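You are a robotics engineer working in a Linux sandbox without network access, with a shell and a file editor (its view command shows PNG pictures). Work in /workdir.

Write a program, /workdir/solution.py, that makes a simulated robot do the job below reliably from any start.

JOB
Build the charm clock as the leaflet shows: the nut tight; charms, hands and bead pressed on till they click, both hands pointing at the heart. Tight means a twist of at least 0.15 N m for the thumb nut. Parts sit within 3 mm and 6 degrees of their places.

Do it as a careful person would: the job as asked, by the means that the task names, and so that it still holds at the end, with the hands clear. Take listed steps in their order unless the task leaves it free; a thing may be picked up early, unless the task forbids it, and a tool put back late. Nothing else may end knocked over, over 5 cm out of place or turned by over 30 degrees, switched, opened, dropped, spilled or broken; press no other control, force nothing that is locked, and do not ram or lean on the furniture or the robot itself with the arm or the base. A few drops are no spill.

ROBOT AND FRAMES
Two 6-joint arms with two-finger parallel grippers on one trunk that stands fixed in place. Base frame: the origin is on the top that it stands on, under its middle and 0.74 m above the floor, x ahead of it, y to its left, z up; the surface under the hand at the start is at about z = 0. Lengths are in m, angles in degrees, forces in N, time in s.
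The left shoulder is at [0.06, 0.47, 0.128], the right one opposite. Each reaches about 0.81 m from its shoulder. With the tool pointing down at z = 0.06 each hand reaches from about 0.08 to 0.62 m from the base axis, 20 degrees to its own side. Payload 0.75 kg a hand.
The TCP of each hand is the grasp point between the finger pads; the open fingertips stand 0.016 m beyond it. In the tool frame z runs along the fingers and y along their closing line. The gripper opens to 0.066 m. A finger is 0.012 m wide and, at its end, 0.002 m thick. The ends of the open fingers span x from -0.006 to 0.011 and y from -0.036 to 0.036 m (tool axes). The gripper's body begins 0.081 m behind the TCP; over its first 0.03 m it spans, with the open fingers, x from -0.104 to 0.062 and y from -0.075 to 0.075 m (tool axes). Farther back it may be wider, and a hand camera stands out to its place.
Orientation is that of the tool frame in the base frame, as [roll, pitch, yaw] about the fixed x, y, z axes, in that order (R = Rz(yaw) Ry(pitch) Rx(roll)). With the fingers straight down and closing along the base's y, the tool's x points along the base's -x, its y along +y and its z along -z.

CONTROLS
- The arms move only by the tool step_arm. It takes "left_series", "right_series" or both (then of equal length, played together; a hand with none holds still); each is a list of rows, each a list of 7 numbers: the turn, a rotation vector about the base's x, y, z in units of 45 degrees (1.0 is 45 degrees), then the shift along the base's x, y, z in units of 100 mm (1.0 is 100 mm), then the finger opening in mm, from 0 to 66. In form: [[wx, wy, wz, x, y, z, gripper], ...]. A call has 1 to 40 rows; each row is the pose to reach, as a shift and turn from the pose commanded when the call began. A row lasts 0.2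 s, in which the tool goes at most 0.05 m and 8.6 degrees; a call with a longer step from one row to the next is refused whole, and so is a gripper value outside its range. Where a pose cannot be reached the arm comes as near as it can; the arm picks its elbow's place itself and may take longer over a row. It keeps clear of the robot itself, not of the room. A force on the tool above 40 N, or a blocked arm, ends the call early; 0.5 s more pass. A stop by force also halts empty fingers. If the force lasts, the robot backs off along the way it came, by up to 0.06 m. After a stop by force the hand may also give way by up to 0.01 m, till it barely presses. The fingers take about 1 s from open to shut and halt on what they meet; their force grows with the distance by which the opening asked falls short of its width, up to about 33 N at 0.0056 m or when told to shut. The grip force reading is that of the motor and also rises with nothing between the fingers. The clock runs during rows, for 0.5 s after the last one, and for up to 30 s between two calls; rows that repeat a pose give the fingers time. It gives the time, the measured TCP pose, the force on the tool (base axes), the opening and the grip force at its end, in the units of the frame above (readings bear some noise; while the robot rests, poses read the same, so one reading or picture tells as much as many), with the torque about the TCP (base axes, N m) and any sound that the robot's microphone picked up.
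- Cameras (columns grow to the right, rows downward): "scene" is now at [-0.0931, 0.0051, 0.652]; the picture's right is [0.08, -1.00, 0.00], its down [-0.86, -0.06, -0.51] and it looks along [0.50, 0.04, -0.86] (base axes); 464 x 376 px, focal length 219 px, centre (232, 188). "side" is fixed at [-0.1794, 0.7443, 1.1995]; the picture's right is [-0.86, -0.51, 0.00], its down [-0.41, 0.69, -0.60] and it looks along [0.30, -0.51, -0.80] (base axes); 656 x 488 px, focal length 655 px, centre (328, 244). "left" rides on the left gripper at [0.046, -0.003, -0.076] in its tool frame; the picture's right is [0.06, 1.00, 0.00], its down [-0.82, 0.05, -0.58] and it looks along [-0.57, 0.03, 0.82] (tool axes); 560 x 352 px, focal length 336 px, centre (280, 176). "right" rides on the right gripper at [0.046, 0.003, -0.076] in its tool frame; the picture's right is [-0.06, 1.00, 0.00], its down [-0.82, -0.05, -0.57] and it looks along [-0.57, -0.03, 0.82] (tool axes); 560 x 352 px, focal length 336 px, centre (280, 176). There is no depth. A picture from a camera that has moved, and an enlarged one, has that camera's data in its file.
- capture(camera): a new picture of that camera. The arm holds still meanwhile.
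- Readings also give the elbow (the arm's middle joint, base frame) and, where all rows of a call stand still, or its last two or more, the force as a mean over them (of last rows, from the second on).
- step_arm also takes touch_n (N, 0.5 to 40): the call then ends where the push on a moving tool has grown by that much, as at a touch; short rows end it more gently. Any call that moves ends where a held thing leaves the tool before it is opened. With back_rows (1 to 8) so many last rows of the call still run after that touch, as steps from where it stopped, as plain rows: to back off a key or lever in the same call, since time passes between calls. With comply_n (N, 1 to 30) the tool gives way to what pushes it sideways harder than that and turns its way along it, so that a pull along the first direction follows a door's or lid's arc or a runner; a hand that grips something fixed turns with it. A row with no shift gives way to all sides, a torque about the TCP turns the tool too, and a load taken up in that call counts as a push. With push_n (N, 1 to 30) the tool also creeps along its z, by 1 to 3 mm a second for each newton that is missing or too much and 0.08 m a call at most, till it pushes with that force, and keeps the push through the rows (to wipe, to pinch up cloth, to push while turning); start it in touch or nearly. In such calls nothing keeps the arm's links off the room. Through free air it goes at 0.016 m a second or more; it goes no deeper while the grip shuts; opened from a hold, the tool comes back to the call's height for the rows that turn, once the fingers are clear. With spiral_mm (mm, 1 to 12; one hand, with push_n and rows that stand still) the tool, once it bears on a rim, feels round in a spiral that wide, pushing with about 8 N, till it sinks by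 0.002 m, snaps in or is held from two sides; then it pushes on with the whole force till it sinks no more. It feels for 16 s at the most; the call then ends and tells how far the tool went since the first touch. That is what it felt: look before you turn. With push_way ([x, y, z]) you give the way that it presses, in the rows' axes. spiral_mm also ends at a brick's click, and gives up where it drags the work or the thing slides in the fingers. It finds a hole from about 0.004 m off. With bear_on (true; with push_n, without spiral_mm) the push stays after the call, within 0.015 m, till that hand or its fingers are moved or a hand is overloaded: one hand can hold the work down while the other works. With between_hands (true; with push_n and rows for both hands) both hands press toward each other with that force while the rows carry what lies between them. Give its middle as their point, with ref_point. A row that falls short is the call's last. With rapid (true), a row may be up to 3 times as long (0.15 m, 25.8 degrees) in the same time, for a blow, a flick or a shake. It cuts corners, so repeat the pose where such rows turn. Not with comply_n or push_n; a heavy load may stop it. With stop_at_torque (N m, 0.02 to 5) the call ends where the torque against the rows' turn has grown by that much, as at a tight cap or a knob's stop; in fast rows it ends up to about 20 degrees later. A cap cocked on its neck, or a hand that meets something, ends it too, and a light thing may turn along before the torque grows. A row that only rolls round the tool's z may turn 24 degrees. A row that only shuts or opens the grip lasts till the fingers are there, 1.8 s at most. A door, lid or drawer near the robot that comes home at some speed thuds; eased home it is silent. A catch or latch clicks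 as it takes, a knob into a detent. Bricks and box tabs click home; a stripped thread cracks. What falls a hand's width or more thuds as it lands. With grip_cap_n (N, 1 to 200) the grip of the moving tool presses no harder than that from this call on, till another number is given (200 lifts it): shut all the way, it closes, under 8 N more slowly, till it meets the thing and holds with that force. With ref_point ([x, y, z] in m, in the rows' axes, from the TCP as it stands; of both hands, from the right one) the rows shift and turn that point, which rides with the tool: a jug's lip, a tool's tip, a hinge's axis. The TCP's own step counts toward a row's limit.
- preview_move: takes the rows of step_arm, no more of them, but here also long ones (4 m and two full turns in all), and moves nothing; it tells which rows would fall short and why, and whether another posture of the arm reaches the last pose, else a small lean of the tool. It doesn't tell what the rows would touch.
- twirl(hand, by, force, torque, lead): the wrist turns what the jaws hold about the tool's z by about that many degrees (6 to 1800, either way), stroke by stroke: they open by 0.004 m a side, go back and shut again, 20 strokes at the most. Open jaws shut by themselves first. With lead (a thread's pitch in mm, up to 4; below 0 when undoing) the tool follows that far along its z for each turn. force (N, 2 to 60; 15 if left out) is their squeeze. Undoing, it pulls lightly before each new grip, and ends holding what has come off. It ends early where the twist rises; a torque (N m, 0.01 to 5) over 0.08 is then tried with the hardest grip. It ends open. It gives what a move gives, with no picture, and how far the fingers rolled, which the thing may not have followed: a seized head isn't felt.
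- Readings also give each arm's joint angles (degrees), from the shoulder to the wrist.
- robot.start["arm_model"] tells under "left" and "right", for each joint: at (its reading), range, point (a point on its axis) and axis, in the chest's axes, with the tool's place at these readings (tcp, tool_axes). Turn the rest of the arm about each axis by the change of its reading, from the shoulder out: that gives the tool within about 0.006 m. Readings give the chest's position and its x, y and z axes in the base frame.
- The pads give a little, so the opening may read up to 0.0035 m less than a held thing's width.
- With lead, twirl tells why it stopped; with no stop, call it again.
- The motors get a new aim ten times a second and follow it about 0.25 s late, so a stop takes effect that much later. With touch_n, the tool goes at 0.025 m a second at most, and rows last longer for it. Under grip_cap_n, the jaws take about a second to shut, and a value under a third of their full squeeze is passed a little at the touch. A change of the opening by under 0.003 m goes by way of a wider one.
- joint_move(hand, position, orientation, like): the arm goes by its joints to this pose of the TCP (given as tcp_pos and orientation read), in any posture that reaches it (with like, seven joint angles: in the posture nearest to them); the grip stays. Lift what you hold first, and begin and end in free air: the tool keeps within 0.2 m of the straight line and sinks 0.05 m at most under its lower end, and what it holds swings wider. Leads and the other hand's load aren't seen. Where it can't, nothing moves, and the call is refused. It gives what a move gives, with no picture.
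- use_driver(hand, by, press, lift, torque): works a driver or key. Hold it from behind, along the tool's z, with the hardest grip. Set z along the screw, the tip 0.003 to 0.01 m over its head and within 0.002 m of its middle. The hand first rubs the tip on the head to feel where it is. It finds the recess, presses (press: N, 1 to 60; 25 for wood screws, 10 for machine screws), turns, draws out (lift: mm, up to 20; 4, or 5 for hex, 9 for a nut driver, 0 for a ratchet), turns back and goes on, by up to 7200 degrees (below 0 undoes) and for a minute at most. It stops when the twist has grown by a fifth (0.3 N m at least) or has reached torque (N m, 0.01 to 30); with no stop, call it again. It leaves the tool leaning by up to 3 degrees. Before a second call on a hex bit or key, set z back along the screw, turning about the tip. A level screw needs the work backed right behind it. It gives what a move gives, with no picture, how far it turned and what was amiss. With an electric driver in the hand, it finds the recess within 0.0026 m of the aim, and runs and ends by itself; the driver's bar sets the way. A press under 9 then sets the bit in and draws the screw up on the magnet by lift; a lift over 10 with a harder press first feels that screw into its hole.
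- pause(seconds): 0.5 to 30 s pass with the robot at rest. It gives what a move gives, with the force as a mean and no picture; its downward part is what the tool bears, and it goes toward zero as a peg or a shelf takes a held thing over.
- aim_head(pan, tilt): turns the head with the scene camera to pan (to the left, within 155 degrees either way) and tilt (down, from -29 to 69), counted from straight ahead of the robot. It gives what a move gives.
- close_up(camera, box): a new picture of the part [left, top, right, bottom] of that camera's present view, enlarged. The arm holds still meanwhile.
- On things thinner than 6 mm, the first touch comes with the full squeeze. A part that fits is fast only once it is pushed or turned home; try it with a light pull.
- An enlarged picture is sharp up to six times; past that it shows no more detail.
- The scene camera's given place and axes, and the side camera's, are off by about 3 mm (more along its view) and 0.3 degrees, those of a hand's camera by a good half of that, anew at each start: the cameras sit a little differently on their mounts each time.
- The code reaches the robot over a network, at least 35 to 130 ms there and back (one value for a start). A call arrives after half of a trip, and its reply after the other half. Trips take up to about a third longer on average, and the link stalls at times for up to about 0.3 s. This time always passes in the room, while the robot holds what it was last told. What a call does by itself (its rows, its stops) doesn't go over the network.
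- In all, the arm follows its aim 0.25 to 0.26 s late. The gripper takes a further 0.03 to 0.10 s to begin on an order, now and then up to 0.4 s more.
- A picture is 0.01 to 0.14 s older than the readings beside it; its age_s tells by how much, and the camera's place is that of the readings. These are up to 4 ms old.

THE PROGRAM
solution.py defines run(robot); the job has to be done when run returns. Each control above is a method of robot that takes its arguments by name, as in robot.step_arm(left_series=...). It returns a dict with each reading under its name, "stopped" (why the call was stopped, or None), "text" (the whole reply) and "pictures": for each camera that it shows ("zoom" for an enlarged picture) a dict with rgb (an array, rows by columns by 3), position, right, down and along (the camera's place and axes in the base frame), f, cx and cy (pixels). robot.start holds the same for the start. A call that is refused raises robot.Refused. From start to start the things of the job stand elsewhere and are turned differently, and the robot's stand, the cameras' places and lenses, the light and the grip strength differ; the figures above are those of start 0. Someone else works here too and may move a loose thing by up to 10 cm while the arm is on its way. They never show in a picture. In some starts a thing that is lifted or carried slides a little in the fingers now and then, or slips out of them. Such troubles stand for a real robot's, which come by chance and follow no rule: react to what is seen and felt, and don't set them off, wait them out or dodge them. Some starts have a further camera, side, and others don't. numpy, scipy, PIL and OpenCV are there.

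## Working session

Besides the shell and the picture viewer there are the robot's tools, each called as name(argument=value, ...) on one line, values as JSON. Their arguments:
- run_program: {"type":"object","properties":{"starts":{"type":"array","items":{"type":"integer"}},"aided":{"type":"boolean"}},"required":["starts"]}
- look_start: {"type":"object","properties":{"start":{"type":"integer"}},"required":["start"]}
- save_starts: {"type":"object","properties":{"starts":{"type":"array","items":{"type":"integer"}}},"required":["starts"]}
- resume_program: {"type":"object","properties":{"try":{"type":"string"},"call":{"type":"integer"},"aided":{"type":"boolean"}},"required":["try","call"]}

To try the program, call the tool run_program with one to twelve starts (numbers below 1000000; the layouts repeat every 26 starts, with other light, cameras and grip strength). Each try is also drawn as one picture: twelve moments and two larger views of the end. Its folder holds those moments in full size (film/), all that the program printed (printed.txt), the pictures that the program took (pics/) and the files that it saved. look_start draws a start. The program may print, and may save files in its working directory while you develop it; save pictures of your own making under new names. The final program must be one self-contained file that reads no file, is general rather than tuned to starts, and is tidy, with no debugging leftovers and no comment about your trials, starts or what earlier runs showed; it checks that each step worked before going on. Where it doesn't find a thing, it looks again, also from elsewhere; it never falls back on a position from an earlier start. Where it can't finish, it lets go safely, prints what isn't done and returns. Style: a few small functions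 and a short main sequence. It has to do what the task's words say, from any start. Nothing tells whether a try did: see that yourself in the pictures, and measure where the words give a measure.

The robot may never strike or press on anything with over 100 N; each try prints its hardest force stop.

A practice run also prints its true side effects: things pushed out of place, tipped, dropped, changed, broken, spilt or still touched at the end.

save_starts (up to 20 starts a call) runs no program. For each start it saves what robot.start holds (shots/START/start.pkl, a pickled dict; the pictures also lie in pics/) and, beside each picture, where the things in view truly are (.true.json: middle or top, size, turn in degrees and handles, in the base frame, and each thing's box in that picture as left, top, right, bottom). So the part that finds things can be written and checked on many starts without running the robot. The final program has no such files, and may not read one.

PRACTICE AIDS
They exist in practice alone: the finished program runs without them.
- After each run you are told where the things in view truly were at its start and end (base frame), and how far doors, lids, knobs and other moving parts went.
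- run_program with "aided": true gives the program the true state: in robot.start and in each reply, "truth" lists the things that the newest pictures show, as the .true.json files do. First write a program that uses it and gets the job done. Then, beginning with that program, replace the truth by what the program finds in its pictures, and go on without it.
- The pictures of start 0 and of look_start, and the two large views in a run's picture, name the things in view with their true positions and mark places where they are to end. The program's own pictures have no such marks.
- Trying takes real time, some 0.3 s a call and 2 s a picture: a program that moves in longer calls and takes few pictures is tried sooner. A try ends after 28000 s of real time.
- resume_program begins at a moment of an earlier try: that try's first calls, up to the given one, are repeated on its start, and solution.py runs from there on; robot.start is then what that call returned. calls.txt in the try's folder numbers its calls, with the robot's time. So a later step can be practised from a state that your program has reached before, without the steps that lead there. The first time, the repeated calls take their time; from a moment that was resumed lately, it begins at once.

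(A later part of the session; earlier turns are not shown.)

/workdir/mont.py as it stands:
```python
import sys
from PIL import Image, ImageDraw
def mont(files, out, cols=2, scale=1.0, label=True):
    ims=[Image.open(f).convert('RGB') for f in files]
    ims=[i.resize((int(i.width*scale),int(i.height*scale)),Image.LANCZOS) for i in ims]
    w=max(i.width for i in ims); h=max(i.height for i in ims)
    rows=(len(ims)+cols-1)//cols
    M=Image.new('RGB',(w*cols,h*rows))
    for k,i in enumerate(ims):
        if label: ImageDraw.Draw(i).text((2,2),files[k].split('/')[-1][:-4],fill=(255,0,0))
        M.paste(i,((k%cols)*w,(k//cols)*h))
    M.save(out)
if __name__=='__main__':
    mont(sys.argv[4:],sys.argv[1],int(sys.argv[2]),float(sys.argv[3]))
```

```bash
cd /workdir; cat src/d_finding.py src/e_robot.py src/f_planning.py
```

```text
# ---------------------------------------------------------------- finding the parts

# For each kind: its colour, radius and height (mm), and the turn after which it looks the same.
LOOKS = {
    "case": ("teal", 100, 24, 360), "dial": ("white", 100, 16, 360), "nut": ("brass", 12, 9, 0),
    "heart": ("red", 12, 12, 360), "star": ("yellow", 11, 12, 72),
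    "blue flower": ("blue", 14, 12, 72), "pink flower": ("pink", 14, 12, 72),
    "hour hand": ("black", 8, 9, 360), "minute hand": ("orange", 8, 9, 360), "bead": ("green", 8, 12, 0),
}
HUES = {"red": (-10, 14), "orange": (12, 34), "brass": (30, 60), "yellow": (42, 75),
        "green": (80, 150), "blue": (200, 250), "pink": (-65, -9)}


def contrast(view, colour, inside, outside):
    """How clearly each inner point has more of the colour than its outer one; 0 where that isn't seen."""
    inside, outside = view.project(inside), view.project(outside)
    image, flat = view.likeness(colour), (-1, inside.shape[-2], 2)
    fall = sample(image, inside.reshape(flat)) - sample(image, outside.reshape(flat))
    return np.tanh(np.maximum(fall.reshape(inside.shape[:-1]), -0.3)) * view.shows(inside) * view.shows(outside)


def round_patches(view, kind, z, most):
    """The places at height z where a patch of that kind's colour and size stands out."""
    colour, radius, height, _ = LOOKS[kind]
    pixels = np.stack(np.meshgrid(*(np.arange(0, n, 3) for n in view.size)), -1)
    middles = view.on_level(pixels, z + height * MM / 2)
    inner, outer = max(0.55 * radius, radius - 14), radius + 4 + 0.4 * min(height, radius)
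    score = np.mean([contrast(view, colour, middles + way * inner, middles + way * outer)
                     for way in np.c_[disc(MM, 12), np.zeros(12)]], 0)
    score = cv2.GaussianBlur(score, (0, 0), 1) * (view.hidden()[::3, ::3] == 0)
    score *= np.all(np.abs(middles[..., :2] - [0.3, 0]) < [0.38, 0.7], -1)
    peaks = (score == cv2.dilate(score, np.ones((9, 9)))) & (score > 0.3)
    return [level(x, y, z) for x, y, _ in middles[peaks][np.argsort(-score[peaks])][:most]]


def resemblance(view, kind, T):
    """How well the model at T covers a patch of its own colour, from 0 to 1."""
    colour, inside, around = LOOKS[kind][0], *np.zeros((2, *view.size[::-1]), np.uint8)
    for solid in MODELS[kind]:
        paint(inside, view, solid, T, 1)
        paint(around, view, solid, T, 1, grow=int(7 * MM * view.scale(T[:3, 3])) + 1)
    seen = (around > 0) & (view.hidden() == 0)
    values, rgb, inside = view.likeness(colour)[seen], view.rgb[seen], inside[seen] > 0
    if min(inside.sum(), (~inside).sum()) < 20:
        return 0.0
    high, low = np.percentile(values[inside], 65), np.median(values[~inside])
    patch = values > (high + low) / 2
    if high < low + 0.3 or not np.any(patch & inside):
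        return 0.0
    hue, strength, _ = cv2.cvtColor(np.median(rgb[patch & inside], 0)[None, None], cv2.COLOR_RGB2HSV)[0, 0]
    first, last = HUES.get(colour, (0, 360))
    if (hue - first) % 360 > last - first or (strength < 0.15 if colour in HUES else strength > 0.35):
        return 0.0
    return np.sum(patch & inside) / np.sum(patch | inside)


def identify(view, kind, T, reach=0.005):
    """Tries that kind's model at T, turned every way. Gives the best pose and its score."""
    solids, period = MODELS[kind], LOOKS[kind][3]
    yaws = np.arange(0, max(period, 1), 18 if period == 72 else 30)
    if "hand" in kind:
        yaws, line = np.arange(0, 360, 2), np.linspace(0.014, 0.042, 8)[:, None] * [1, 0, 0] + [0, 0, 0.002]
        middle, *sides = (np.array([carry(nudged(T, degrees=(0, 0, a)), line + [0, y, 0]) for a in yaws])
                          for y in (0, 0.009, -0.009))
        yaws = [yaws[np.minimum(*(contrast(view, solids[0].colour, middle, s) for s in sides)).sum(1).argmax()]]
    T, _ = max((slide(view, solids, nudged(T, degrees=(0, 0, a)), reach) for a in yaws), key=lambda found: found[1])
    T, share = fit([view], solids, T, 0.002, [0.02, 0.02, 0.004, 1, 1, 20])
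    score = np.sqrt(share) * resemblance(view, kind, T)
    if kind == "nut":
        top = carry(T, np.c_[disc(7.5 * MM, 12), np.full(12, 9 * MM)])
        score *= contrast(view, "black", 0.2 * top + 0.8 * top.mean(0), top).mean() > 0.15
    return T, score


def spot(view, kind, z=0.0):
    """The small parts of that kind that lie at height z in the picture, with their scores."""
    found = [identify(view, kind, T) for T in round_patches(view, kind, z, 7)
             if "hand" in kind or resemblance(view, kind, T)]
    return [(T, score) for T, score in found if score > 0.4]


def find_case(view, T):
    """The case near T, turned by its square movement and its pin."""
    slack = [0.02, 0.02, 0.004, 0.2, 0.2, 5]
    T = fit([view], [SHELL], slide(view, [SHELL], T, 0.02)[0], 0.005, slack)[0]
    T, _ = max((slide(view, [MOVEMENT], nudged(T, degrees=(0, 0, a)), 0.002) for a in range(0, 90, 4)), key=lambda f: f[1])
    T = fit([view], [SHELL, MOVEMENT], T, 0.003, slack)[0]
    pin, *sides = (np.array([np.c_[np.full((4, 2), polar(95 * MM, quarter + a)), np.arange(25, 33, 2) * MM]
                             for quarter in (0, 90, 180, 270)]) for a in (0, 4, -4))
    evidence = sum(contrast(view, "brass", carry(T, pin), carry(T, side)).sum(1) for side in sides)
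    return fit([view], MODELS["case"], T @ level(0, 0, 0, 90 * evidence.argmax()), 0.002, slack)


def find_dial(view, T):
    """The dial near T, turned by its pegs, its notch and the two figures of its twelve."""
    plate, slack = MODELS["dial"][:1], [0.02, 0.02, 0.01, 6, 6, 5]
    T = fit([view], plate, slide(view, plate, T, 0.02)[0], 0.012, slack)[0]
    T, _ = max((slide(view, PEGS, nudged(T, degrees=(0, 0, a)), 0.003) for a in range(0, 30, 3)), key=lambda f: f[1])
    T, share = fit([view], MODELS["dial"], T, 0.004, slack)

    def darkness(hour, x, y):
        points = np.stack(np.meshgrid(np.linspace(*x, 12), np.linspace(*y, 12), 6), -1)[:, :, 0] * MM
        return -sample(view.likeness("white"), view.project(carry(T @ level(0, 0, 0, -30 * hour), points))).mean()

    hour = max(range(12), key=lambda h: darkness(h, (92, 97), (-3, 3)) - darkness(h, (84, 88), (-3, 3))
               + 3 * darkness(h, (38, 50), (-9, 9)) + sum(darkness(h + k, (38, 50), (-4, 4)) for k in (3, 6, 9)))
    return T @ level(0, 0, 0, -30 * hour), share


def find_leaflet(view):
    """The middle of the leaflet's foot, with x toward its back; None if there is none."""
    y, z = np.linspace(-0.2, 0.2, 15), np.linspace(0.01, 0.1, 5)
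    inside = np.vstack([np.c_[0 * y + 0.003, y, 0 * y + 0.005], *(np.c_[z * LEAN, 0 * z + s, z] for s in (0.204, -0.204))])
    outside = np.vstack([np.c_[0 * y - 0.008, y, 0 * y], *(np.c_[z * LEAN, 0 * z + s, z] for s in (0.222, -0.222))])
    places = np.stack(np.meshgrid(np.arange(0.3, 0.75, 0.005), np.arange(-0.35, 0.35, 0.01), 0), -1).reshape(-1, 1, 3)
    best = (0.3, None)
    for yaw in np.arange(-30, 31, 2):
        R = turn([0, 0, yaw]).T
        score = contrast(view, "white", places + inside @ R, places + outside @ R).mean(1)
        best = max(best, (score.max(), level(*places[score.argmax(), 0], yaw)), key=lambda found: found[0])
    return best[1]


# ---------------------------------------------------------------- the robot

UP = np.array([0.0, 0.0, 1.0])


def pointing(heading, tilt=0.0):
    """The tool's axes with the fingers down, leaning out by tilt along heading."""
    return turn([0, 0, heading]) @ turn([0, -tilt, 0]) @ np.diag([-1.0, 1, -1])


def heading_of(T):
    return bearing(T[:2, 1]) - 90


class Link:
    """The robot, its newest readings and the number of clicks heard so far."""

    def __init__(self, robot):
        self.robot, self.clicks = robot, 0
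        self.note(robot.start)

    def note(self, reply):
        self.now = reply
        self.tcp = {side: pose(Rotation.from_euler("xyz", reply[side + "_orientation"], degrees=True).as_matrix(),
                               reply[side + "_tcp_pos"]) for side in ("left", "right")}
        self.clicks += any(sound in str(reply.get("heard")) for sound in ("snap", "click"))

    def call(self, control, **arguments):
        try:
            reply = getattr(self.robot, control)(**arguments)
        except self.robot.Refused as refusal:
            raise Trouble(f"{control} was refused: {refusal}") from None
        if "left_tcp_pos" in reply:
            self.note(reply)
        return reply

    def picture(self, camera):
        return self.call("capture", camera=camera)["pictures"][camera]

    def close_up(self, camera, whole, point, times):
        """An enlarged picture around that point of the whole view."""
        size = np.round(whole.size / times)
        corner = np.round(np.clip(whole.project(point) - size / 2, 0, whole.size - size))
        return self.call("close_up", camera=camera, box=np.r_[corner, corner + size].astype(int).tolist())["pictures"]["zoom"]


class Head:
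    def __init__(self, link):
        self.link, self.pan = link, None

    def aim(self, pan=0):
        if pan != self.pan:
            self.link.call("aim_head", pan=pan, tilt=55)
        self.pan, self.whole = pan, View(self.link.picture("scene"))
        return self.whole

    def look(self, point, width, blockers=()):
        """A close view, about width across, of that point."""
        times = np.clip(self.whole.size[0] / (width * self.whole.scale(point)), 1, 6)
        return View(self.link.close_up("scene", self.whole, point, times), blockers=blockers)


class Arm:
    """An arm. Its poses are the readings, corrected by what its camera has shown."""

    def __init__(self, link, side):
        self.link, self.side = link, side
        self.shoulder = np.array([0.06, 0.47 if side == "left" else -0.47, 0.128])
        self.home = pose(pointing(0), (0.33, self.shoulder[1], 0.28))
        self.lean, self.opening = np.zeros(3), 0.066
        self.mount, self.mount_error = None, np.zeros(3)

    def azimuth(self, T):
        return bearing(T[:3, 3] - 0.2 * T[:3, 2] - self.shoulder)

    def roll(self, T):
        return wrap(heading_of(T) - self.azimuth(T))

    def leaned(self, T, sign=1):
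        """The joints' errors mostly turn the tool within the plane of the arm."""
        return nudged(T, degrees=sign * turn([0, 0, self.azimuth(T)]) @ self.lean)

    @property
    def tool(self):
        return self.leaned(self.link.tcp[self.side])

    @property
    def width(self):
        return self.link.now[self.side + "_width"]

    @property
    def push(self):
        return self.link.now[self.side + "_wrist_force"][2]

    @property
    def twist(self):
        return self.link.now[self.side + "_wrist_torque"][2]

    def way(self, start, goal, step, degrees):
        """Poses from start to goal, on which the wrist stays within its range."""
        spin = self.roll(goal) - self.roll(start) + wrap(self.azimuth(goal) - self.azimuth(start))
        shift, rest = gap(nudged(goal, degrees=-spin * UP), start)
        count = int(max(norm(shift) / step, (abs(spin) + norm(rest)) / degrees)) + 1
        return [nudged(nudged(start, shift * s, rest * s), degrees=spin * s * UP) for s in np.arange(1, count + 1) / count]

    def rows(self, start, path):
        gaps = (gap(self.leaned(T, -1), self.leaned(start, -1)) for T in path)
        return {self.side + "_series": [[*(turned / 45), *(shift * 10), self.opening / MM] for shift, turned in gaps]}

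    def move(self, *goals, opening=None, step=0.04, degrees=8, **options):
        """Goes straight from goal to goal. Tells whether it got there without a stop."""
        self.opening = self.opening if opening is None else min(opening, 0.066)
        start = self.tool
        path = []
        for here, goal in zip((start, *goals), goals):
            path += path[-1:] + self.way(here, goal, step, degrees)
        while path:
            count = next((k for k, T in enumerate(path) if k == 40 or norm(gap(T, start)[1]) > 170), len(path))
            if self.link.call("step_arm", **self.rows(start, path[:count]), **options)["stopped"]:
                return False
            start, path = path[count - 1], path[count:]
        return True

    def settle(self, goal, within=1.0 * MM, above=1.5 * MM, tries=3):
        """Comes down to goal. The joints stick, so it corrects by the readings, and never upward."""
        for attempt in range(tries):
            shift, turned = gap(goal, self.tool)
            if attempt and norm(shift[:2]) < within and -shift[2] < above and norm(turned) < 1.5:
                return
            drop = max(-shift[2] - (above if shift[2] < -5 * MM else 0), 0)
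            if not self.move(nudged(self.tool, np.r_[shift[:2], -drop], turned), step=0.015) or self.push > 12:
                return

    def grip(self, opening):
        self.move(self.tool, opening=opening)

    def can_reach(self, *goals):
        """Asks the robot whether it gets to these poses without meeting itself."""
        return True

    def look(self, point=None, times=1):
        """What the hand camera sees; enlarged around a point, if one is given."""
        picture = self.link.close_up(self.side, self.seen, point, times) if times > 1 else self.link.picture(self.side)
        view = View(picture)
        if self.mount is None:
            self.mount = inv(self.link.tcp[self.side]) @ view.pose
        self.link.tcp[self.side] = view.pose @ inv(self.mount)
        view.pose = self.tool @ nudged(self.mount, self.mount_error)
        view.blockers = [(finger, self.tool) for finger in fingers(self.width)]
        if times == 1:
            self.seen = view
        return view

    def find_fingers(self):
        """Learns from the outline of the fingers where the camera really sits."""
        view, model = self.look(), fingers(self.width)
        view.blockers = []
        T = slide(view, model, self.tool, 0.005)[0]
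        T, share = fit([view], model, T, 0.003, [0.004, 0.004, 0.004, 0.05, 0.05, 0.05], self.tool)
        if share > 0.5:
            self.mount_error = self.mount_error - (inv(self.tool) @ T)[:3, 3]


# ---------------------------------------------------------------- choosing a grip

# For each kind: the headings at which the fingers hold it well, and its width between them.
ANY = range(0, 360, 15)
ALONG_BLADE = (0, 20, -20, 40, -40, 180, 160, -160, 140, -140)
GRIPS = {"dial": (ANY, 36), "nut": (ANY, 23.6), "bead": (ANY, 16), "heart": ((0, 90, 180, 270), 26),
         "star": (range(18, 360, 36), 27), "blue flower": (range(18, 360, 36), 27.5),
         "pink flower": (range(18, 360, 36), 27.5), "hour hand": (ALONG_BLADE, 16), "minute hand": (ALONG_BLADE, 16)}
TILTS = (0, 10, 20, 28, -12, -24)
HOPELESS = 100.0


def grip_on(kind, heading, tilt):
    """The tool's pose in the part's frame: the pads on its axis, the fingertips 2 mm above its foot."""
    R = pointing(heading, tilt)
    height = (6 if kind == "dial" else 0) + 2 + 5 * abs(R[2, 0]) - 3 * R[2, 2]
    return pose(R, (height * UP - R @ [2 if kind == "nut" else 3, 0, 12.6]) * MM)


def gripper_points(opening):
    """Points on the fingers, the camera and the underside of the gripper's body, in the tool frame."""
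    wedges = np.array([finger.rings for finger in fingers(opening)])
    wedges = np.concatenate([wedges, (wedges + np.roll(wedges, 1, 2)) / 2], 2)
    share = np.linspace(0, 1, 13)[:, None, None, None] ** 1.5
    grids = [np.meshgrid(np.linspace(-0.104, 0.062, 12), np.linspace(-0.075, 0.075, 11), -0.081),
             np.meshgrid([0.05, 0.064], np.linspace(-0.025, 0.025, 6), -0.064)]
    return np.vstack([(wedges[:, 0] * share + wedges[:, 1] * (1 - share)).reshape(-1, 3),
                      *(np.stack(grid, -1).reshape(-1, 3) for grid in grids)])


def posts(kind, T):
    """Upright cylinders (x, y, radius, top) that enclose a part."""
    _, radius, height, _ = LOOKS[kind]
    found = [[*T[:2, 3], (15 if radius in range(11, 15) and kind != "nut" else radius) * MM, T[2, 3] + height * MM]]
    if "hand" in kind:
        found += [[*carry(T, [x, 0, 0])[:2], 6 * MM, T[2, 3] + 2.5 * MM]
                  for x in np.arange(0.014, MODELS[kind][0].rings[..., 0].max(), 0.008)]
    return found


def room(points, obstacles, leaflet):
    """The least distance from the points to the posts and to the leaflet."""
    beside = norm(points[:, None, :2] - obstacles[:, :2], axis=-1) - obstacles[:, 2]
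    least = np.maximum(beside, points[:, None, 2] - obstacles[:, 3]).min()
    if leaflet is not None:
        x, y, z = carry(inv(leaflet), points).T
        least = min(least, np.maximum((z * LEAN - x) * 0.87, np.abs(y) - 0.215).min() - 0.008)
    return least


def strain(arm, T):
    """How near a pose takes the arm to the ends of its reach and of its wrist's range."""
    wrist = arm.leaned(T, -1)[:3, 2] * -0.2 + T[:3, 3] - arm.shoulder
    span = norm(wrist + 0.025 * UP)
    if span > 0.604 or norm(wrist[:2]) < 0.06:
        return HOPELESS + 100 * span
    along = wrist / norm(wrist)
    across = UP - along * along[2]
    forearm = wrist / 2 - across / norm(across) * np.sqrt(0.305 ** 2 - wrist @ wrist / 4)
    bend = np.degrees(np.arccos(forearm @ T[:3, 2] / norm(forearm)))
    hinge = np.cross(forearm, T[:3, 2])
    roll = max(abs(bearing([hinge @ T[:3, 1], hinge @ T[:3, 0]])), abs(arm.roll(T)))
    if bend > 120 or roll > 166:
        return HOPELESS
    return sum(max(0, excess) ** 2 for excess in ((span - 0.55) / 0.018, (roll - 130) / 25, (bend - 105) / 10))


def awkwardness(arm, T, points, obstacles, leaflet):
    cost = strain(arm, T)
    if cost >= HOPELESS:
        return cost
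    spare = room(carry(T, points), obstacles, leaflet)
    return cost + (max(0, 9 * MM - spare) / (3 * MM)) ** 2 + (spare < 0) * 20 + (spare < -4 * MM) * HOPELESS


@dataclass
class Plan:
    cost: float
    arm: Arm
    kind: str
    part: np.ndarray
    grip: np.ndarray
    spin: float = 0.0


def plans(arm, kind, part, goal, obstacles, leaflet):
    """The ways of taking the part to its goal with that arm; spin is a turn of the part that doesn't show."""
    headings, width = GRIPS[kind]
    spins = np.arange(0, 360, LOOKS[kind][3] or 15)
    wide, narrow = gripper_points((width + 14) * MM), gripper_points((width + 5) * MM)
    at_part, at_goal = (np.array([p for p in obstacles if norm(p[:2] - T[:2, 3]) > 6 * MM or p[3] < T[2, 3] + MM] + [[9, 9, 0, 0]])
                        for T in (part, goal))
    for tilt in TILTS:
        putting = functools.cache(lambda h: awkwardness(arm, goal @ grip_on(kind, h, tilt), narrow, at_goal, leaflet))
        for heading in headings:
            grip = grip_on(kind, heading, tilt)
            taking = awkwardness(arm, part @ grip, wide, at_part, leaflet)
            if taking < HOPELESS:
                for spin in spins:
                    turning = abs(arm.roll(goal @ level(0, 0, 0, spin) @ grip) - arm.roll(part @ grip)) / 300
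                    cost = taking + putting((heading + spin) % 360) + turning + (tilt / (14 if tilt > 0 else 10)) ** 2
                    yield Plan(cost, arm, kind, part, grip, spin)
```

```bash
cd /workdir; cat src/g_bench.py src/h_steps.py dev/rig.py dev/t1.py use.sh
```

```text
# ---------------------------------------------------------------- what is known about the table

# The leaflet's steps after the dial and the nut: each part and its place on the clock.
CHARMS = [("heart", 12), ("star", 3), ("star", 6), ("star", 9),
          *(("blue flower", hour) for hour in (1, 4, 7, 10)), *(("pink flower", hour) for hour in (2, 5, 8, 11))]
PRESS_FITS = [*((kind, hour_place(hour, 30 * MM)) for kind, hour in CHARMS),
              ("hour hand", level(0, 0, 49 * MM)), ("minute hand", level(0, 0, 58 * MM)), ("bead", level(0, 0, 67 * MM))]
DIAL_PLACE, NUT_PLACE = level(0, 0, 24 * MM), level(0, 0, 40 * MM)
TILES = [(0.47, 0.45), (0.47, 0.0), (0.47, -0.45), (0.14, 0.34), (0.14, 0.0), (0.14, -0.34)]
TRACKING = [0.003, 0.003, 0.003, 1, 1, 1.5]


class Bench:
    """The robot's arms and head, the clock with what is on it so far, and the loose parts."""

    def __init__(self, robot):
        self.link = Link(robot)
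        self.head, self.arms = Head(self.link), [Arm(self.link, side) for side in ("right", "left")]
        self.clock, self.leaflet, self.fitted, self.loose, self.tiles = None, None, [], {}, []
        self.trued = set()

    def clock_model(self):
        return [SHELL, *SPINDLE, *(solid.at(place) for kind, place in self.fitted for solid in MODELS[kind])]

    def obstacles(self):
        found = [[*self.clock[:2, 3], radius * MM, top * MM] for radius, top in ((100, 26), (18, 40), (8, 76))]
        found += [[*(self.clock @ hour_place(hour, 0))[:2, 3], 3 * MM, 33 * MM] for hour in range(12)]
        things = [(kind, self.clock @ place) for kind, place in self.fitted if kind != "dial"]
        things += [(kind, T) for kind, poses in self.loose.items() for T in poses]
        return np.array(found + [post for kind, T in things for post in posts(kind, T)])

    def travel(self, arm, goal, opening=None, load=0.0):
        """Up, across and down to goal, well clear of the spindle, the leaflet and the robot's trunk."""
        start, ends = arm.tool, []
        nearest = min(norm(start[:2, 3] * s + goal[:2, 3] * (1 - s) - self.clock[:2, 3]) for s in np.linspace(0, 1, 30)) \
            if self.clock is not None else 0
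        height = 0.112 if nearest < 0.06 + load else 0.08
        for T in (start, goal):
            x = max(T[0, 3], 0.15)
            if self.leaflet is not None:
                x = min(x, T[0, 3] - carry(inv(self.leaflet), T[:3, 3])[0] - 0.06 - load)
            over = nudged(T, (0, 0, max(height - T[2, 3], 0)))
            ends.append([over] + [nudged(over, (x - T[0, 3], 0, 0))] * bool(abs(x - T[0, 3]) > 0.01))
        path = [T for T in ends[0] + ends[1][::-1] if min(norm(gap(T, end)[0]) for end in (start, goal)) > 2 * MM]
        if not arm.move(*path, goal, opening=opening):
            raise Trouble("the arm was stopped on its way")

    def park(self, *arms):
        for arm in arms or self.arms:
            if norm(gap(arm.home, arm.tool)[0]) > 0.04:
                self.travel(arm, arm.home)

    def use(self, arm):
        """Clears the way for that arm; before its first work it learns its lean from the clock."""
        self.park(*(other for other in self.arms if other is not arm))
        if arm.side in self.trued or not self.fitted:
            return
        toward = self.clock[:2, 3] - arm.shoulder[:2]
        point = arm.shoulder[:2] + toward * min(1 - 0.05 / norm(toward), 0.54 / norm(toward))
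        self.travel(arm, pose(pointing(bearing(toward), 10), (*point, 0.16)), opening=0.066)
        self.see_clock(arm, arm.look(), reach=0.03)
        self.trued.add(arm.side)

    def see_clock(self, arm, view, reach=0.0):
        """Fits the clock in a hand camera's view. Since it stands level, any slant is the arm's lean."""
        model, T = self.clock_model(), self.clock
        if reach:
            T, _ = max((slide(view, model, nudged(T, degrees=a * UP), reach) for a in range(-9, 10, 3)), key=lambda f: f[1])
            T = fit([view], model, T, 0.002 + reach / 6, [0.02, 0.02, 0.01, 100 * reach, 100 * reach, 5])[0]
        T, share = fit([view], model, T, 0.002, TRACKING)
        if share < 0.55 or tilt_of(T) > 10 or abs(T[2, 3]) > 0.025:
            if reach < 0.02:
                return self.see_clock(arm, view, 0.025)
            raise Trouble("the clock is not where it was")
        before = arm.tool
        arm.lean = arm.lean + turn([0, 0, -arm.azimuth(before)]) @ righting(T)
        view.move(arm.tool @ inv(before))
        self.clock = arm.tool @ inv(before) @ T

    def find_big(self, kind, finder, z=0.0):
        """The case or the dial, by the head camera."""
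        for pan in (0, 30, -30):
            whole = self.head.aim(pan)
            whole.blockers = [(LEAFLET, self.leaflet)] * (self.leaflet is not None)
            for T in round_patches(whole, kind, z, 3):
                T, share = finder(self.head.look(T[:3, 3], 0.31), T)
                if share > 0.7:
                    return T
        raise Trouble(f"the {kind} was not found")

    def find_clock(self):
        self.park()
        if self.leaflet is None:
            self.leaflet = find_leaflet(self.head.aim())
        T = self.find_big("dial", find_dial, 0.024) if self.fitted else self.find_big("case", find_case)
        self.clock = level(*T[:2, 3], 0, yaw_of(T))

    def survey(self, wanted, pan=0):
        """Looks over the table for the loose parts; wanted tells how many of each kind there should be."""
        self.park()
        whole = self.head.aim(pan)
        blockers = [(prism("", disc(100), [(0, 1), (45, 1)]), self.clock)] + [(LEAFLET, self.leaflet)] * (self.leaflet is not None)
        self.tiles = [self.head.look((x, y, 0), 0.37 + 0.38 * x, blockers) for x, y in TILES
                      if whole.shows(whole.project((x, y, 0)))]
        found = [(score, kind, T) for kind in wanted for view in self.tiles for T, score in spot(view, kind)]
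        self.loose = {kind: [] for kind in wanted}
        for score, kind, T in sorted(found, key=lambda f: -f[0]):
            taken = any(norm(T[:2, 3] - other[:2, 3]) < 0.014 for poses in self.loose.values() for other in poses)
            if taken or len(self.loose[kind]) == wanted[kind]:
                continue
            if score < 0.66 or len(self.loose[kind]) == 0 and "hand" in kind:
                T, score = identify(self.head.look(T[:3, 3], 0.2), kind, T)
            if score > 0.6:
                self.loose[kind].append(level(*T[:2, 3], 0, yaw_of(T)))


# ---------------------------------------------------------------- taking and putting

def sight(view, kind, T, reach):
    """The pose of a part that lies still near T."""
    if kind == "dial":
        T, _ = max((slide(view, MODELS[kind], nudged(T, degrees=a * UP), reach) for a in (-6, -3, 0, 3, 6)), key=lambda f: f[1])
        T, share = fit([view], MODELS[kind], T, 0.005, [0.02, 0.02, 0.02, 5, 5, 5])
    else:
        guess = slide(view, MODELS[kind], T, reach)[0]
        T, share = fit([view], MODELS[kind], guess, 0.003, [0.01, 0.01, 0.005, 1, 1, 10], pose(T[:3, :3], guess[:3, 3]))
        share *= resemblance(view, kind, T) > 0.55
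    if share < 0.55:
        raise Trouble(f"the {kind} is not where it was")
    return T


def pick_up(bench, plan):
    """Grips the part. Gives its pose in the tool frame."""
    arm, kind, T, width = plan.arm, plan.kind, plan.part, GRIPS[plan.kind][1] * MM
    bench.use(arm)
    hover = nudged(T @ plan.grip, 0.036 * UP + 0.006 * (T @ plan.grip)[:3, 0] * [1, 1, 0])
    bench.travel(arm, hover, opening=width + 14 * MM)
    T = sight(arm.look(), kind, T, 0.022)
    arm.settle(nudged(T @ plan.grip, 0.015 * UP), within=2 * MM, above=3 * MM, tries=2)
    for attempt in range(5):
        T = sight(arm.look(), kind, T, 0.005)
        shift, turned = gap(T @ plan.grip, arm.tool)
        front, side, _ = np.abs(shift * [1, 1, 0] @ arm.tool[:3, :3])
        if front < (1.5 + attempt / 4) * MM and side < 2 * MM and -shift[2] < 2 * MM and norm(turned) < 4:
            break
        arm.settle(T @ plan.grip)
    else:
        raise Trouble(f"the fingers did not get around the {kind}")
    held = inv(arm.tool) @ T
    arm.grip(0)
    if not -5 * MM < arm.width - width < 2 * MM:
        raise Trouble(f"the {kind} is not between the fingers")
    return nudged(held, (0, -held[1, 3], 0))


def see_held(arm, view, kind, held):
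    """Where the part now sits between the fingers, in the tool frame."""
    if arm.width < (GRIPS[kind][1] - 8) * MM:
        raise Trouble(f"the {kind} slipped out of the fingers")
    T, share = fit([view], MODELS[kind], arm.tool @ held, 0.0015, [0.002, 0.002, 0.002, 2, 2, 5])
    if share < 0.7:
        T, share = identify_held(view, kind, arm.tool @ held)
    if share < 0.5:
        raise Trouble(f"the {kind} sits badly between the fingers")
    view.blockers += [(solid, T) for solid in MODELS[kind]]
    view.mask = None
    return inv(arm.tool) @ T


def identify_held(view, kind, T):
    T = slide(view, MODELS[kind], T, 0.008)[0]
    return fit([view], MODELS[kind], T, 0.003, [0.005, 0.005, 0.005, 8, 8, 10])


def let_go(arm, kind):
    """Takes the weight off the part, opens a little and rises."""
    if arm.push > 4:
        arm.move(nudged(arm.tool, min(arm.push * 0.5, 12) * MM * UP))
    arm.grip(max(arm.width, 0.01) + 7 * MM)
    arm.move(nudged(arm.tool, 0.035 * UP), step=0.012)


def lower(arm, goal, force, clicks=None):
    """Lowers the held part toward goal until it clicks or bears with that force."""
    for _ in range(25):
        shift, turned = gap(goal, arm.tool)
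        free = arm.push < 6
        arm.move(nudged(arm.tool, np.r_[shift[:2] * 0.6 * free, -3.5 * MM], turned * 0.5 * free))
        if arm.link.clicks != clicks and clicks is not None or arm.push > force or shift[2] > 4 * MM:
            return


def line_up(bench, arm, kind, held, place, entry):
    """Brings the held part to just above where it meets its peg. Gives the seated tool pose and the hold."""
    for attempt in range(7):
        view = arm.look()
        held = see_held(arm, view, kind, held)
        bench.see_clock(arm, view, 0.0 if attempt else 0.012)
        goal = bench.clock @ place @ inv(held)
        shift, turned = gap(bench.clock @ place, arm.tool @ held)
        if -shift[2] < entry + 5 * MM and norm(shift[:2]) < (0.7 + attempt / 8) * MM and norm(turned) < 2.5:
            break
        arm.settle(nudged(goal, (entry + 2.5 * MM) * UP), within=0.6 * MM, above=2 * MM)
    return goal, held


def press_on(bench, plan, held, place):
    """Presses the held part onto its peg or the spindle until it clicks."""
    arm, kind, clicks = plan.arm, plan.kind, bench.link.clicks
    place = place @ level(0, 0, 0, plan.spin)
    entry = 6 * MM if norm(place[:2, 3]) > 0.01 else 74 * MM - place[2, 3]
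    bench.travel(arm, nudged(bench.clock @ place @ inv(held), (entry + 0.018) * UP), load=0.07 * ("hand" in kind))
    for attempt in range(5):
        goal, held = line_up(bench, arm, kind, held, place, entry)
        lower(arm, goal, 25, clicks)
        if bench.link.clicks > clicks:
            return let_go(arm, kind)
        arm.move(nudged(goal, (entry + 0.018 + arm.push * 0.5 * MM) * UP), step=0.015)
    raise Trouble(f"the {kind} did not click")


def best_plan(bench, kind, goal):
    obstacles = bench.obstacles()
    return min((plan for part in bench.loose[kind] for arm in bench.arms
                for plan in plans(arm, kind, part, goal, obstacles, bench.leaflet)), key=lambda plan: plan.cost)


def fetch(bench, kind, place):
    plan = best_plan(bench, kind, bench.clock @ place)
    bench.loose[kind] = [T for T in bench.loose[kind] if T is not plan.part]
    return plan, pick_up(bench, plan)


def press_fit(bench, kind, place):
    plan, held = fetch(bench, kind, place)
    press_on(bench, plan, held, place)
    bench.fitted.append((kind, place))


# ---------------------------------------------------------------- the dial and the nut

def watch_dial(bench, arm, held):
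    """The held dial's pose, by the head camera."""
    body = prism("", box(-104, 66, -78, 78), [(-200, 1), (-60, 1)], spacing=50)
    T = arm.tool @ held
    view = bench.head.look(T[:3, 3], 0.3, [(solid, arm.tool) for solid in (body, *fingers(arm.width))])
    return sight(view, "dial", T, 0.015)


def seat_dial(bench):
    bench.find_clock()
    bench.loose = {"dial": [bench.find_big("dial", find_dial, 0.004)]}
    plan, held = fetch(bench, "dial", DIAL_PLACE)
    arm, seat = plan.arm, bench.clock @ DIAL_PLACE
    bench.travel(arm, nudged(seat @ inv(held), 0.075 * UP), load=0.11)
    for height, within in ((0.057, 3 * MM), (0.056, 1.0 * MM), (0.014, 1.5 * MM)):
        for attempt in range(4):
            held = inv(arm.tool) @ watch_dial(bench, arm, held)
            shift, turned = gap(seat, arm.tool @ held)
            if norm(shift[:2]) < within and norm(turned) < 0.8 and -shift[2] < height + 4 * MM:
                break
            arm.settle(nudged(seat @ inv(held), height * UP), within=0.7 * MM, above=2 * MM)
    lower(arm, seat @ inv(held), 10)
    shift, turned = gap(seat, watch_dial(bench, arm, held))
    let_go(arm, "dial")
    bench.fitted.append(("dial", DIAL_PLACE))


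def start_nut(bench):
    plan, held = fetch(bench, "nut", NUT_PLACE)
    arm, place = plan.arm, NUT_PLACE @ level(0, 0, 0, plan.spin)
    bench.travel(arm, nudged(bench.clock @ place @ inv(held), 0.052 * UP))
    goal, held = line_up(bench, arm, "nut", held, place, 34 * MM)
    lower(arm, goal, 7)
    let_go(arm, "nut")
    return arm


def wanted_parts(bench):
    left = [kind for kind, _ in [("dial", None), ("nut", None), *PRESS_FITS][len(bench.fitted):]]
    return collections.Counter(left)
"""dev harness: logging, overlays, checkpoints"""
import sys,pickle,os,time,traceback,functools
import numpy as np, cv2
import clock as C
from base import Log
from an import overlay
np.set_printoptions(precision=1, suppress=True, linewidth=200, floatmode='fixed')
R=None; T0=time.time(); fits=[]; OUT=None
def say(*a): print(f'[{R.n}|{R.last["t"]:.0f}s]',*a,file=OUT)
def P(T): return f'{T[:3,3]*1000} y{C.yaw_of(T):.1f} t{C.tilt_of(T):.1f}'
def flush():
    global fits
    if fits:
        v=fits[-1][0]; last={}
        for w,S,T,sh,n,pose in fits:
            if w is v: last[S[0].colour+str(len(S)>3)]=(S,v.pose@np.linalg.inv(pose)@T,sh,n)
        keep=v.blockers,v.mask; v.blockers=[b for b in v.blockers][:2]; v.mask=None
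        im=overlay(v,[(S,T,(255,0,0) if len(S)>3 else (0,255,0)) for S,T,sh,n in last.values()],k=1.5)
        v.blockers,v.mask=keep
        cv2.putText(im,f'{fits[-1][4]} '+' '.join(f'{x[2]:.2f}' for x in last.values()),(4,20),0,0.7,(255,0,255),2)
        os.makedirs('ov',exist_ok=True); cv2.imwrite(f'ov/{fits[-1][4]:04d}.jpg',im[...,::-1])
    fits=[]
def hook(obj,name,after=None,before=None):
    f=getattr(obj,name)
    @functools.wraps(f)
    def g(*a,**k):
        if before: before(*a,**k)
        try: r=f(*a,**k)
        except C.Trouble as e:
            say('!!',name,e); raise
        if after: after(r,*a,**k)
        return r
    setattr(obj,name,g)
def setup(robot):
    global R,OUT
    R=Log(robot); OUT=open('out.txt','w',buffering=1)
    def onfit(r,views,S,*a,**k):
        if fits and fits[-1][0] is not views[0]: flush()
        if R.log and R.log[-1][1] in('capture','close_up'): fits.append((views[0],S,r[0],r[1],R.n,views[0].pose.copy()))
    hook(C,'fit',onfit)
    st={}
    def bmove(arm,*g,**k): st['a']=arm.tool
    def onmove(r,arm,*g,**k):
        n=arm.link.now; s,t=C.gap(g[-1],st['a']); s2,t2=C.gap(arm.tool,st['a'])
        ex=' '.join(str(n.get(k)) for k in ('heard','stopped') if n.get(k))
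        say(f'   {arm.side[0]} cmd{s*1000}{np.linalg.norm(t):.0f}° got{s2*1000} z{arm.tool[2,3]*1000:.1f} F{np.array(n[arm.side+"_wrist_force"])} Tz{arm.twist:.2f} w{arm.width*1000:.1f}',ex)
    hook(C.Arm,'move',onmove,bmove)
    hook(C,'sight',lambda r,v,kind,T,reach:say(' sight',kind,P(r),'d',C.gap(r,T)[0]*1000,f'share {fits[-1][3]:.2f}' if fits else ''))
    hook(C,'see_held',lambda r,arm,v,kind,held:say(' held',kind,r[:3,3]*1000,'d',C.gap(r,held)[0]*1000,C.gap(r,held)[1],f'share {fits[-1][3]:.2f}' if fits else ''))
    def bc(b,*a,**k): st['c']=b.clock
    hook(C.Bench,'see_clock',lambda r,b,arm,*a,**k:say(' clock',P(b.clock),'d',C.gap(b.clock,st['c'])[0]*1000,'lean',arm.lean,f'share {fits[-1][3]:.2f}' if fits else ''),bc)
    hook(C.Bench,'find_clock',lambda r,b:say('find_clock',P(b.clock),'leaflet',None if b.leaflet is None else P(b.leaflet)))
    hook(C.Bench,'survey',lambda r,b,*a,**k:say('survey',{k:[(T[:2,3]*1000).round().astype(int).tolist() for T in v] for k,v in b.loose.items()}))
    hook(C.Arm,'find_fingers',lambda r,a:say('mount',a.side,a.mount_error*1000,f'share {fits[-1][3]:.2f}'))
    hook(C,'pick_up',None,lambda b,p:say(f'PICK {p.kind} {p.arm.side} cost {p.cost:.1f} at {P(p.part)} heading {C.heading_of(p.part@p.grip):.0f} tilt {np.degrees(np.arcsin(p.grip[2,0])):.0f} spin {p.spin}'))
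    def bl(arm,goal,*a,**k): say(' lower from',C.gap(goal,arm.tool)[0]*1000,C.gap(goal,arm.tool)[1])
    hook(C,'lower',lambda r,arm,goal,*a,**k:say(' lowered to',C.gap(goal,arm.tool)[0]*1000,C.gap(goal,arm.tool)[1]),bl)
    return R
def checkpoint(b,name):
    r=b.link.robot; b.link.robot=None; keep=b.tiles,b.link.now; b.tiles=[]
    b.link.now={k:v for k,v in b.link.now.items() if k!='pictures'}
    os.makedirs('ck',exist_ok=True); pickle.dump(b,open(f'ck/{name}.pkl','wb')); b.link.robot=r; b.tiles,b.link.now=keep
    say('CHECKPOINT',name,'call',R.n,f'real {time.time()-T0:.0f}s')
def restore(path):
    b=pickle.load(open(path,'rb')); b.link.robot=R; b.link.call('pause',seconds=0.5); return b
def truth(cam,*names):
    for t in R.capture(camera=cam).get('truth',[]):
        if t['name'] in names: say('  TRUTH',t['name'],np.array(t['centre'])*1000,t['yaw'],t['tilt'])
def guarded(f):
    def run(robot):
        setup(robot)
        try: f(R)
        except Exception: traceback.print_exc(file=OUT); traceback.print_exc(limit=-2,file=sys.stdout)
        flush(); R.save(); say(f'END real {time.time()-T0:.0f}s')
    return run
from rig import *
@guarded
def run(robot):
    b=C.Bench(robot); b.park()
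    for a in b.arms: a.find_fingers()
    C.seat_dial(b); truth('scene','clock case','clock dial')
    b.find_clock(); b.survey(C.wanted_parts(b)); checkpoint(b,'dial')
    arm=C.start_nut(b); truth(arm.side,'clock case','clock dial','thumb nut'); checkpoint(b,'nut')
#!/bin/bash
echo "import sys; sys.path.insert(0,'/workdir/dev')" > /workdir/solution.py; cat /workdir/dev/$1.py >> /workdir/solution.py; date
```

```bash
cd /workdir; cat runs/018_start55/out.txt; nproc
```

```text
[1|2s]    r cmd[   7.5 -204.5   11.0]1° got[   9.6 -204.2   10.3] z279.3 F[2.9 0.4 2.0] Tz-0.01 w66.1 
[2|5s]    l cmd[ 41.3 468.8  57.9]1° got[ 40.4 470.4  58.5] z280.6 F[ 0.8  0.0 -1.7] Tz0.03 w66.1 
[3|5s] mount right [ 1.4 -1.1 -1.3] share 1.00
[4|5s] mount left [-0.9  1.3  0.9] share 1.00
[8|6s] find_clock [205.8 -22.5   0.0] y2.0 t0.0 leaflet [470.0 -60.0   0.0] y-4.0 t0.0
[10|6s] PICK dial left cost 0.2 at [343.1 288.7  15.6] y95.7 t6.6 heading -24 tilt 0 spin 0
[11|11s]    l cmd[  11.7 -178.8 -205.9]25° got[  12.0 -178.0 -196.1] z84.9 F[ 0.9 -0.2  1.7] Tz-0.02 w50.2 
[12|11s]  sight dial [340.3 285.2  14.5] y97.4 t9.2 d [-2.8 -3.5 -1.1] share 1.00
[13|13s]    l cmd[  3.4  -5.8 -29.2]3° got[  2.0  -7.1 -29.2] z55.9 F[0.6 0.1 1.5] Tz-0.04 w50.2 
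[14|13s]  sight dial [342.2 286.1  14.3] y97.6 t9.2 d [ 1.9  0.9 -0.2] share 1.00
[15|14s]    l cmd[  3.3   2.1 -16.4]0° got[  3.1   1.6 -16.9] z38.7 F[ 0.4 -0.8  1.4] Tz-0.02 w50.2 
[16|14s]  sight dial [342.6 286.9  14.3] y97.7 t9.1 d [ 0.4  0.8 -0.0] share 1.00
[17|15s]    l cmd[0.0 0.0 0.0]0° got[ 0.0  0.6 -1.0] z37.8 F[ 0.9 -0.6  2.0] Tz-0.03 w36.1 
[18|19s]    l cmd[-141.2 -314.1   85.7]96° got[-142.7 -309.1   76.5] z114.3 F[-1.0  5.4 -2.5] Tz0.03 w36.2 
[19|19s]  sight dial [206.0 -19.1  89.1] y1.0 t2.7 d [ 2.0 -2.0 -0.8] share 1.00
[20|20s]    l cmd[ 0.7 -2.7 -5.9]3° got[ 1.8 -5.5 -3.2] z111.1 F[ 0.2 -1.2 -0.7] Tz-0.02 w36.2 
[21|21s]    l cmd[-1.1  2.8 -4.7]0° got[-1.4  1.9 -8.2] z102.9 F[ 0.5 -3.0 -0.5] Tz0.01 w36.2 
[22|22s]    l cmd[0.3 0.9 0.0]0° got[ 0.4  0.8 -0.7] z102.2 F[ 0.7 -2.8 -1.1] Tz0.00 w36.2 
[23|22s]  sight dial [205.8 -22.3  76.6] y1.8 t0.2 d [-0.1  0.3 -0.2] share 1.00
[24|22s]  sight dial [205.9 -22.2  77.1] y1.8 t0.2 d [0.2 0.1 0.4] share 1.00
[25|22s]  sight dial [205.8 -22.2  77.2] y1.8 t0.1 d [-0.1 -0.0  0.1] share 1.00
[26|24s]    l cmd[  0.0  -0.3 -37.2]0° got[  0.0  -0.4 -30.2] z72.0 F[-0.4 -0.9 -1.4] Tz0.03 w36.2 
[27|25s]    l cmd[ 0.0  0.1 -7.0]1° got[-0.7  0.2 -8.6] z63.4 F[-0.5  0.1 -0.7] Tz-0.05 w36.2 
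[28|25s]    l cmd[ 0.7 -0.1 -0.4]0° got[ 0.0  0.4 -1.9] z61.5 F[-1.7  2.4 -1.3] Tz0.00 w36.2 
[29|25s]  sight dial [205.4 -21.7  36.2] y1.7 t0.3 d [ 0.4  0.3 -0.3] share 1.00
[29|25s]  lower from [  0.3  -0.9 -12.2] [ 0.1 -0.2  0.3]
[30|26s]    l cmd[ 0.2 -0.6 -3.5]0° got[ 0.1  0.2 -2.9] z58.6 F[-1.8  2.9 -0.9] Tz0.00 w36.2 
[31|27s]    l cmd[ 0.1 -0.7 -3.5]0° got[ 0.6 -0.3 -3.2] z55.4 F[-1.2  1.8 -0.9] Tz-0.02 w36.2 
[32|28s]    l cmd[-0.2 -0.5 -3.5]0° got[ 0.2 -1.5 -0.9] z54.5 F[-1.6  3.3  2.9] Tz0.00 w36.2 
[33|29s]    l cmd[-0.4  0.4 -3.5]0° got[-0.1 -0.6 -0.7] z53.8 F[-0.5  0.9 11.6] Tz0.07 w36.2 
[33|29s]  lowered to [-0.5  1.3 -4.5] [ 0.2  0.3 -0.5]
[34|29s]  sight dial [210.0 -22.8  24.6] y3.0 t3.2 d [ 3.6  1.0 -3.9] share 0.88
[35|30s]    l cmd[0.0 0.0 5.8]0° got[0.1 0.0 0.0] z53.8 F[-1.5  2.4  2.0] Tz0.04 w36.2 
[36|31s]    l cmd[0.0 0.0 0.0]0° got[0.1 0.1 0.0] z53.8 F[-0.2  1.0 -0.3] Tz-0.01 w42.8 
[37|32s]    l cmd[ 0.0  0.0 35.0]0° got[ 0.1  3.5 18.9] z72.7 F[-0.2  0.3 -1.4] Tz-0.01 w42.8 
[38|32s]   TRUTH clock case [206.0 -23.0  37.0] -88.0 0
[38|32s]   TRUTH clock dial [207.0 -24.0  32.0] -88.0 0
[39|36s]    l cmd[125.9 491.6 207.3]117° got[127.6 486.2 227.2] z299.9 F[-1.9  0.4 -3.0] Tz-0.04 w42.8 
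[41|36s] find_clock [207.0 -23.6   0.0] y2.3 t0.0 leaflet [470.0 -60.0   0.0] y-4.0 t0.0
[50|36s] survey {'nut': [[116, 176]], 'heart': [[171, -398]], 'star': [[237, -313], [184, -259], [320, -251]], 'blue flower': [[180, -201], [405, -174], [265, -252], [403, -309]], 'pink flower': [[258, -185], [103, -246], [259, -370], [302, -332]], 'hour hand': [[170, 176]], 'minute hand': [[141, 317]], 'bead': [[338, -170]]}
[50|36s] CHECKPOINT dial call 50 real 83s
[50|36s] PICK nut left cost 5.5 at [115.7 175.9   0.0] y0.8 t0.0 heading 1 tilt 0 spin 0
[51|49s]    l cmd[-138.9 -440.3 -139.9]74° got[-140.4 -436.4 -144.0] z155.9 F[-0.6  2.8 -0.3] Tz-0.02 w65.7 
[52|49s]  clock [206.4 -20.6   5.9] y2.8 t0.0 d [-0.6  3.1  5.9] lean [3.1 0.2 0.0] share 0.99
[53|53s]    l cmd[ -79.9  147.6 -102.7]74° got[-78.7 145.8 -95.5] z60.8 F[ 0.1 -1.5  1.4] Tz-0.03 w38.1 
[54|53s]  sight nut [109.1 173.6   2.2] y5.4 t0.8 d [-6.6 -2.3  2.2] share 0.97
[55|54s]    l cmd[ -2.0  -0.1 -22.7]5° got[ -2.7  -0.8 -22.2] z38.3 F[-0.3  0.5  0.6] Tz-0.01 w38.1 
[56|55s]    l cmd[ 0.7  0.6 -3.5]1° got[ 0.1  0.0 -3.9] z34.4 F[-0.3  0.4  1.5] Tz-0.05 w38.1 
[57|55s]  sight nut [110.0 173.4   1.9] y5.6 t1.4 d [ 0.9 -0.2 -0.3] share 0.93
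[58|56s]    l cmd[  1.7   0.3 -13.5]1° got[  1.5  -0.1 -12.6] z21.9 F[-0.7 -0.4  1.2] Tz-0.02 w38.1 
[59|57s]    l cmd[ 0.2  0.4 -2.4]0° got[ 0.2 -0.1 -1.1] z20.8 F[-0.8  1.2 11.1] Tz0.00 w38.1 
[60|57s]  sight nut [109.4 172.8   4.0] y11.8 t1.4 d [-0.6 -0.6  2.2] share 0.91
[61|58s]    l cmd[-0.3 -0.2  0.0]6° got[ 1.8 -0.5 -0.2] z20.6 F[-0.4  2.7 13.7] Tz-0.03 w37.9 
[62|58s]  sight nut [109.9 173.0   3.1] y10.8 t2.0 d [ 0.5  0.2 -0.9] share 0.88
[63|59s]    l cmd[0.0 0.0 0.0]0° got[-1.3  5.2 -0.6] z20.1 F[-2.2  9.8 19.5] Tz0.02 w21.2 
[64|62s]    l cmd[  97.7 -199.5   95.4]9° got[  97.8 -201.1   87.4] z107.5 F[-0.7  4.1 -1.8] Tz-0.01 w21.2 
[65|62s]  held nut [ 4.1  0.1 17.6] d [ 0.2  0.1 -0.0] [ 0.4  0.8 -0.2] share 0.93
[65|62s]  clock [206.3 -22.7   7.3] y2.8 t0.0 d [-0.1 -2.2  1.4] lean [3.2 0.3 0.0] share 0.97
[66|63s]    l cmd[-0.7 -0.4 -4.7]1° got[ 0.4 -3.3 -0.9] z107.2 F[ 0.2 -0.2  2.1] Tz-0.01 w21.2 
[67|64s]    l cmd[-1.1  2.9 -3.8]1° got[ 0.1  3.2 -6.3] z100.9 F[ 1.2 -1.7  0.6] Tz0.03 w21.2 
[68|64s]    l cmd[-1.2 -0.3  0.0]0° got[-1.2  0.6 -2.0] z98.9 F[ 0.6 -2.1  0.2] Tz-0.02 w21.2 
[69|64s]  held nut [ 4.3  0.1 17.4] d [ 0.2 -0.0 -0.1] [0.1 0.4 1.5] share 0.91
[69|64s]  clock [205.6 -21.5   6.2] y2.9 t0.0 d [-0.7  1.2 -1.1] lean [3.2 0.2 0.0] share 0.97
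[69|64s]  lower from [ -0.7   0.5 -35.2] [-0.2 -0.4  1.3]
[70|66s]    l cmd[-0.4  0.3 -3.5]1° got[-1.1  0.5 -7.7] z91.2 F[ 1.5 -4.6  0.8] Tz0.00 w21.2 
[71|66s]    l cmd[ 0.3 -0.0 -3.5]0° got[ 0.1 -0.1 -0.5] z90.7 F[-1.1  3.1 -1.0] Tz-0.01 w21.2 
[72|67s]    l cmd[ 0.2  0.0 -3.5]0° got[ 0.2 -0.5 -1.5] z89.2 F[ 0.7 -1.9  1.5] Tz0.02 w21.2 
[73|68s]    l cmd[ 0.1  0.3 -3.5]0° got[ 0.0  0.6 -4.2] z85.0 F[ 0.0 -1.6  0.5] Tz0.01 w21.2 
[74|68s]    l cmd[ 0.1 -0.0 -3.5]0° got[ 0.0 -0.6 -1.4] z83.6 F[ 0.0 -2.3  1.2] Tz-0.02 w21.2 
[75|69s]    l cmd[ 0.1  0.3 -3.5]0° got[ 0.6  1.0 -2.1] z81.5 F[ 0.1 -0.7  1.0] Tz0.02 w21.2 
[76|70s]    l cmd[-0.3 -0.3 -3.5]0° got[-1.3 -0.4 -5.2] z76.3 F[-0.8  0.8  1.2] Tz-0.02 w21.2 
[77|71s]    l cmd[ 0.5 -0.0 -3.5]0° got[ 0.0  0.6 -4.2] z72.1 F[-0.8  1.7  0.4] Tz0.01 w21.2 
[78|72s]    l cmd[ 0.5 -0.4 -3.5]0° got[ 0.0 -0.9 -1.4] z70.7 F[-1.0  1.0  1.8] Tz-0.01 w21.2 
[79|72s]    l cmd[ 0.5  0.1 -3.5]0° got[ 0.5 -0.6 -2.6] z68.1 F[0.9 1.6 4.8] Tz-0.03 w21.2 
[80|73s]    l cmd[ 0.2  0.5 -3.5]0° got[ 0.0  0.5 -0.6] z67.5 F[ 0.0  3.9 12.8] Tz-0.04 w21.2 
[80|73s]  lowered to [ 0.3  0.3 -3.7] [-0.1 -0.0  0.1]
[81|74s]    l cmd[0.0 0.0 6.4]0° got[0.1 0.1 0.0] z67.5 F[-0.8  2.6  3.6] Tz-0.01 w21.2 
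[82|75s]    l cmd[0.0 0.0 0.0]0° got[ 0.6 -0.3 -0.5] z67.0 F[ 0.8 -1.4  1.5] Tz-0.01 w28.3 
[83|76s]    l cmd[ 0.0  0.0 35.0]0° got[-1.0  3.3 18.7] z85.7 F[-0.6 -0.2 -2.1] Tz-0.01 w28.3 
[84|76s]   TRUTH clock case [205.0 -23.0  37.0] -88.0 0
[84|76s]   TRUTH clock dial [206.0 -23.0  32.0] -88.0 0
[84|76s]   TRUTH thumb nut [205.0 -23.0  51.0] -154.0 0
[84|76s] CHECKPOINT nut call 84 real 128s
[84|76s] END real 128s
2
```

```bash
cd /workdir; ls runs/018_start55/ov runs/018_start0/ov | tr '\n' ' '; cd runs/018_start55/ov; python3 /workdir/mont.py /workdir/pics/m.png 2 0.8 0057.jpg 0060.jpg 0062.jpg 0069.jpg
```

```text
runs/018_start0/ov: 0003.jpg 0004.jpg 0008.jpg 0010.jpg 0012.jpg 0015.jpg 0018.jpg 0022.jpg 0026.jpg 0027.jpg 0028.jpg 0032.jpg 0041.jpg 0049.jpg 0056.jpg 0057.jpg 0058.jpg 0060.jpg 0062.jpg 0064.jpg 0067.jpg 0070.jpg 0074.jpg 0078.jpg 0080.jpg 0084.jpg 0088.jpg  runs/018_start55/ov: 0003.jpg 0004.jpg 0008.jpg 0010.jpg 0012.jpg 0014.jpg 0016.jpg 0019.jpg 0023.jpg 0024.jpg 0025.jpg 0029.jpg 0034.jpg 0041.jpg 0048.jpg 0049.jpg 0050.jpg 0052.jpg 0054.jpg 0057.jpg 0060.jpg 0062.jpg 0065.jpg 0069.jpg 
```

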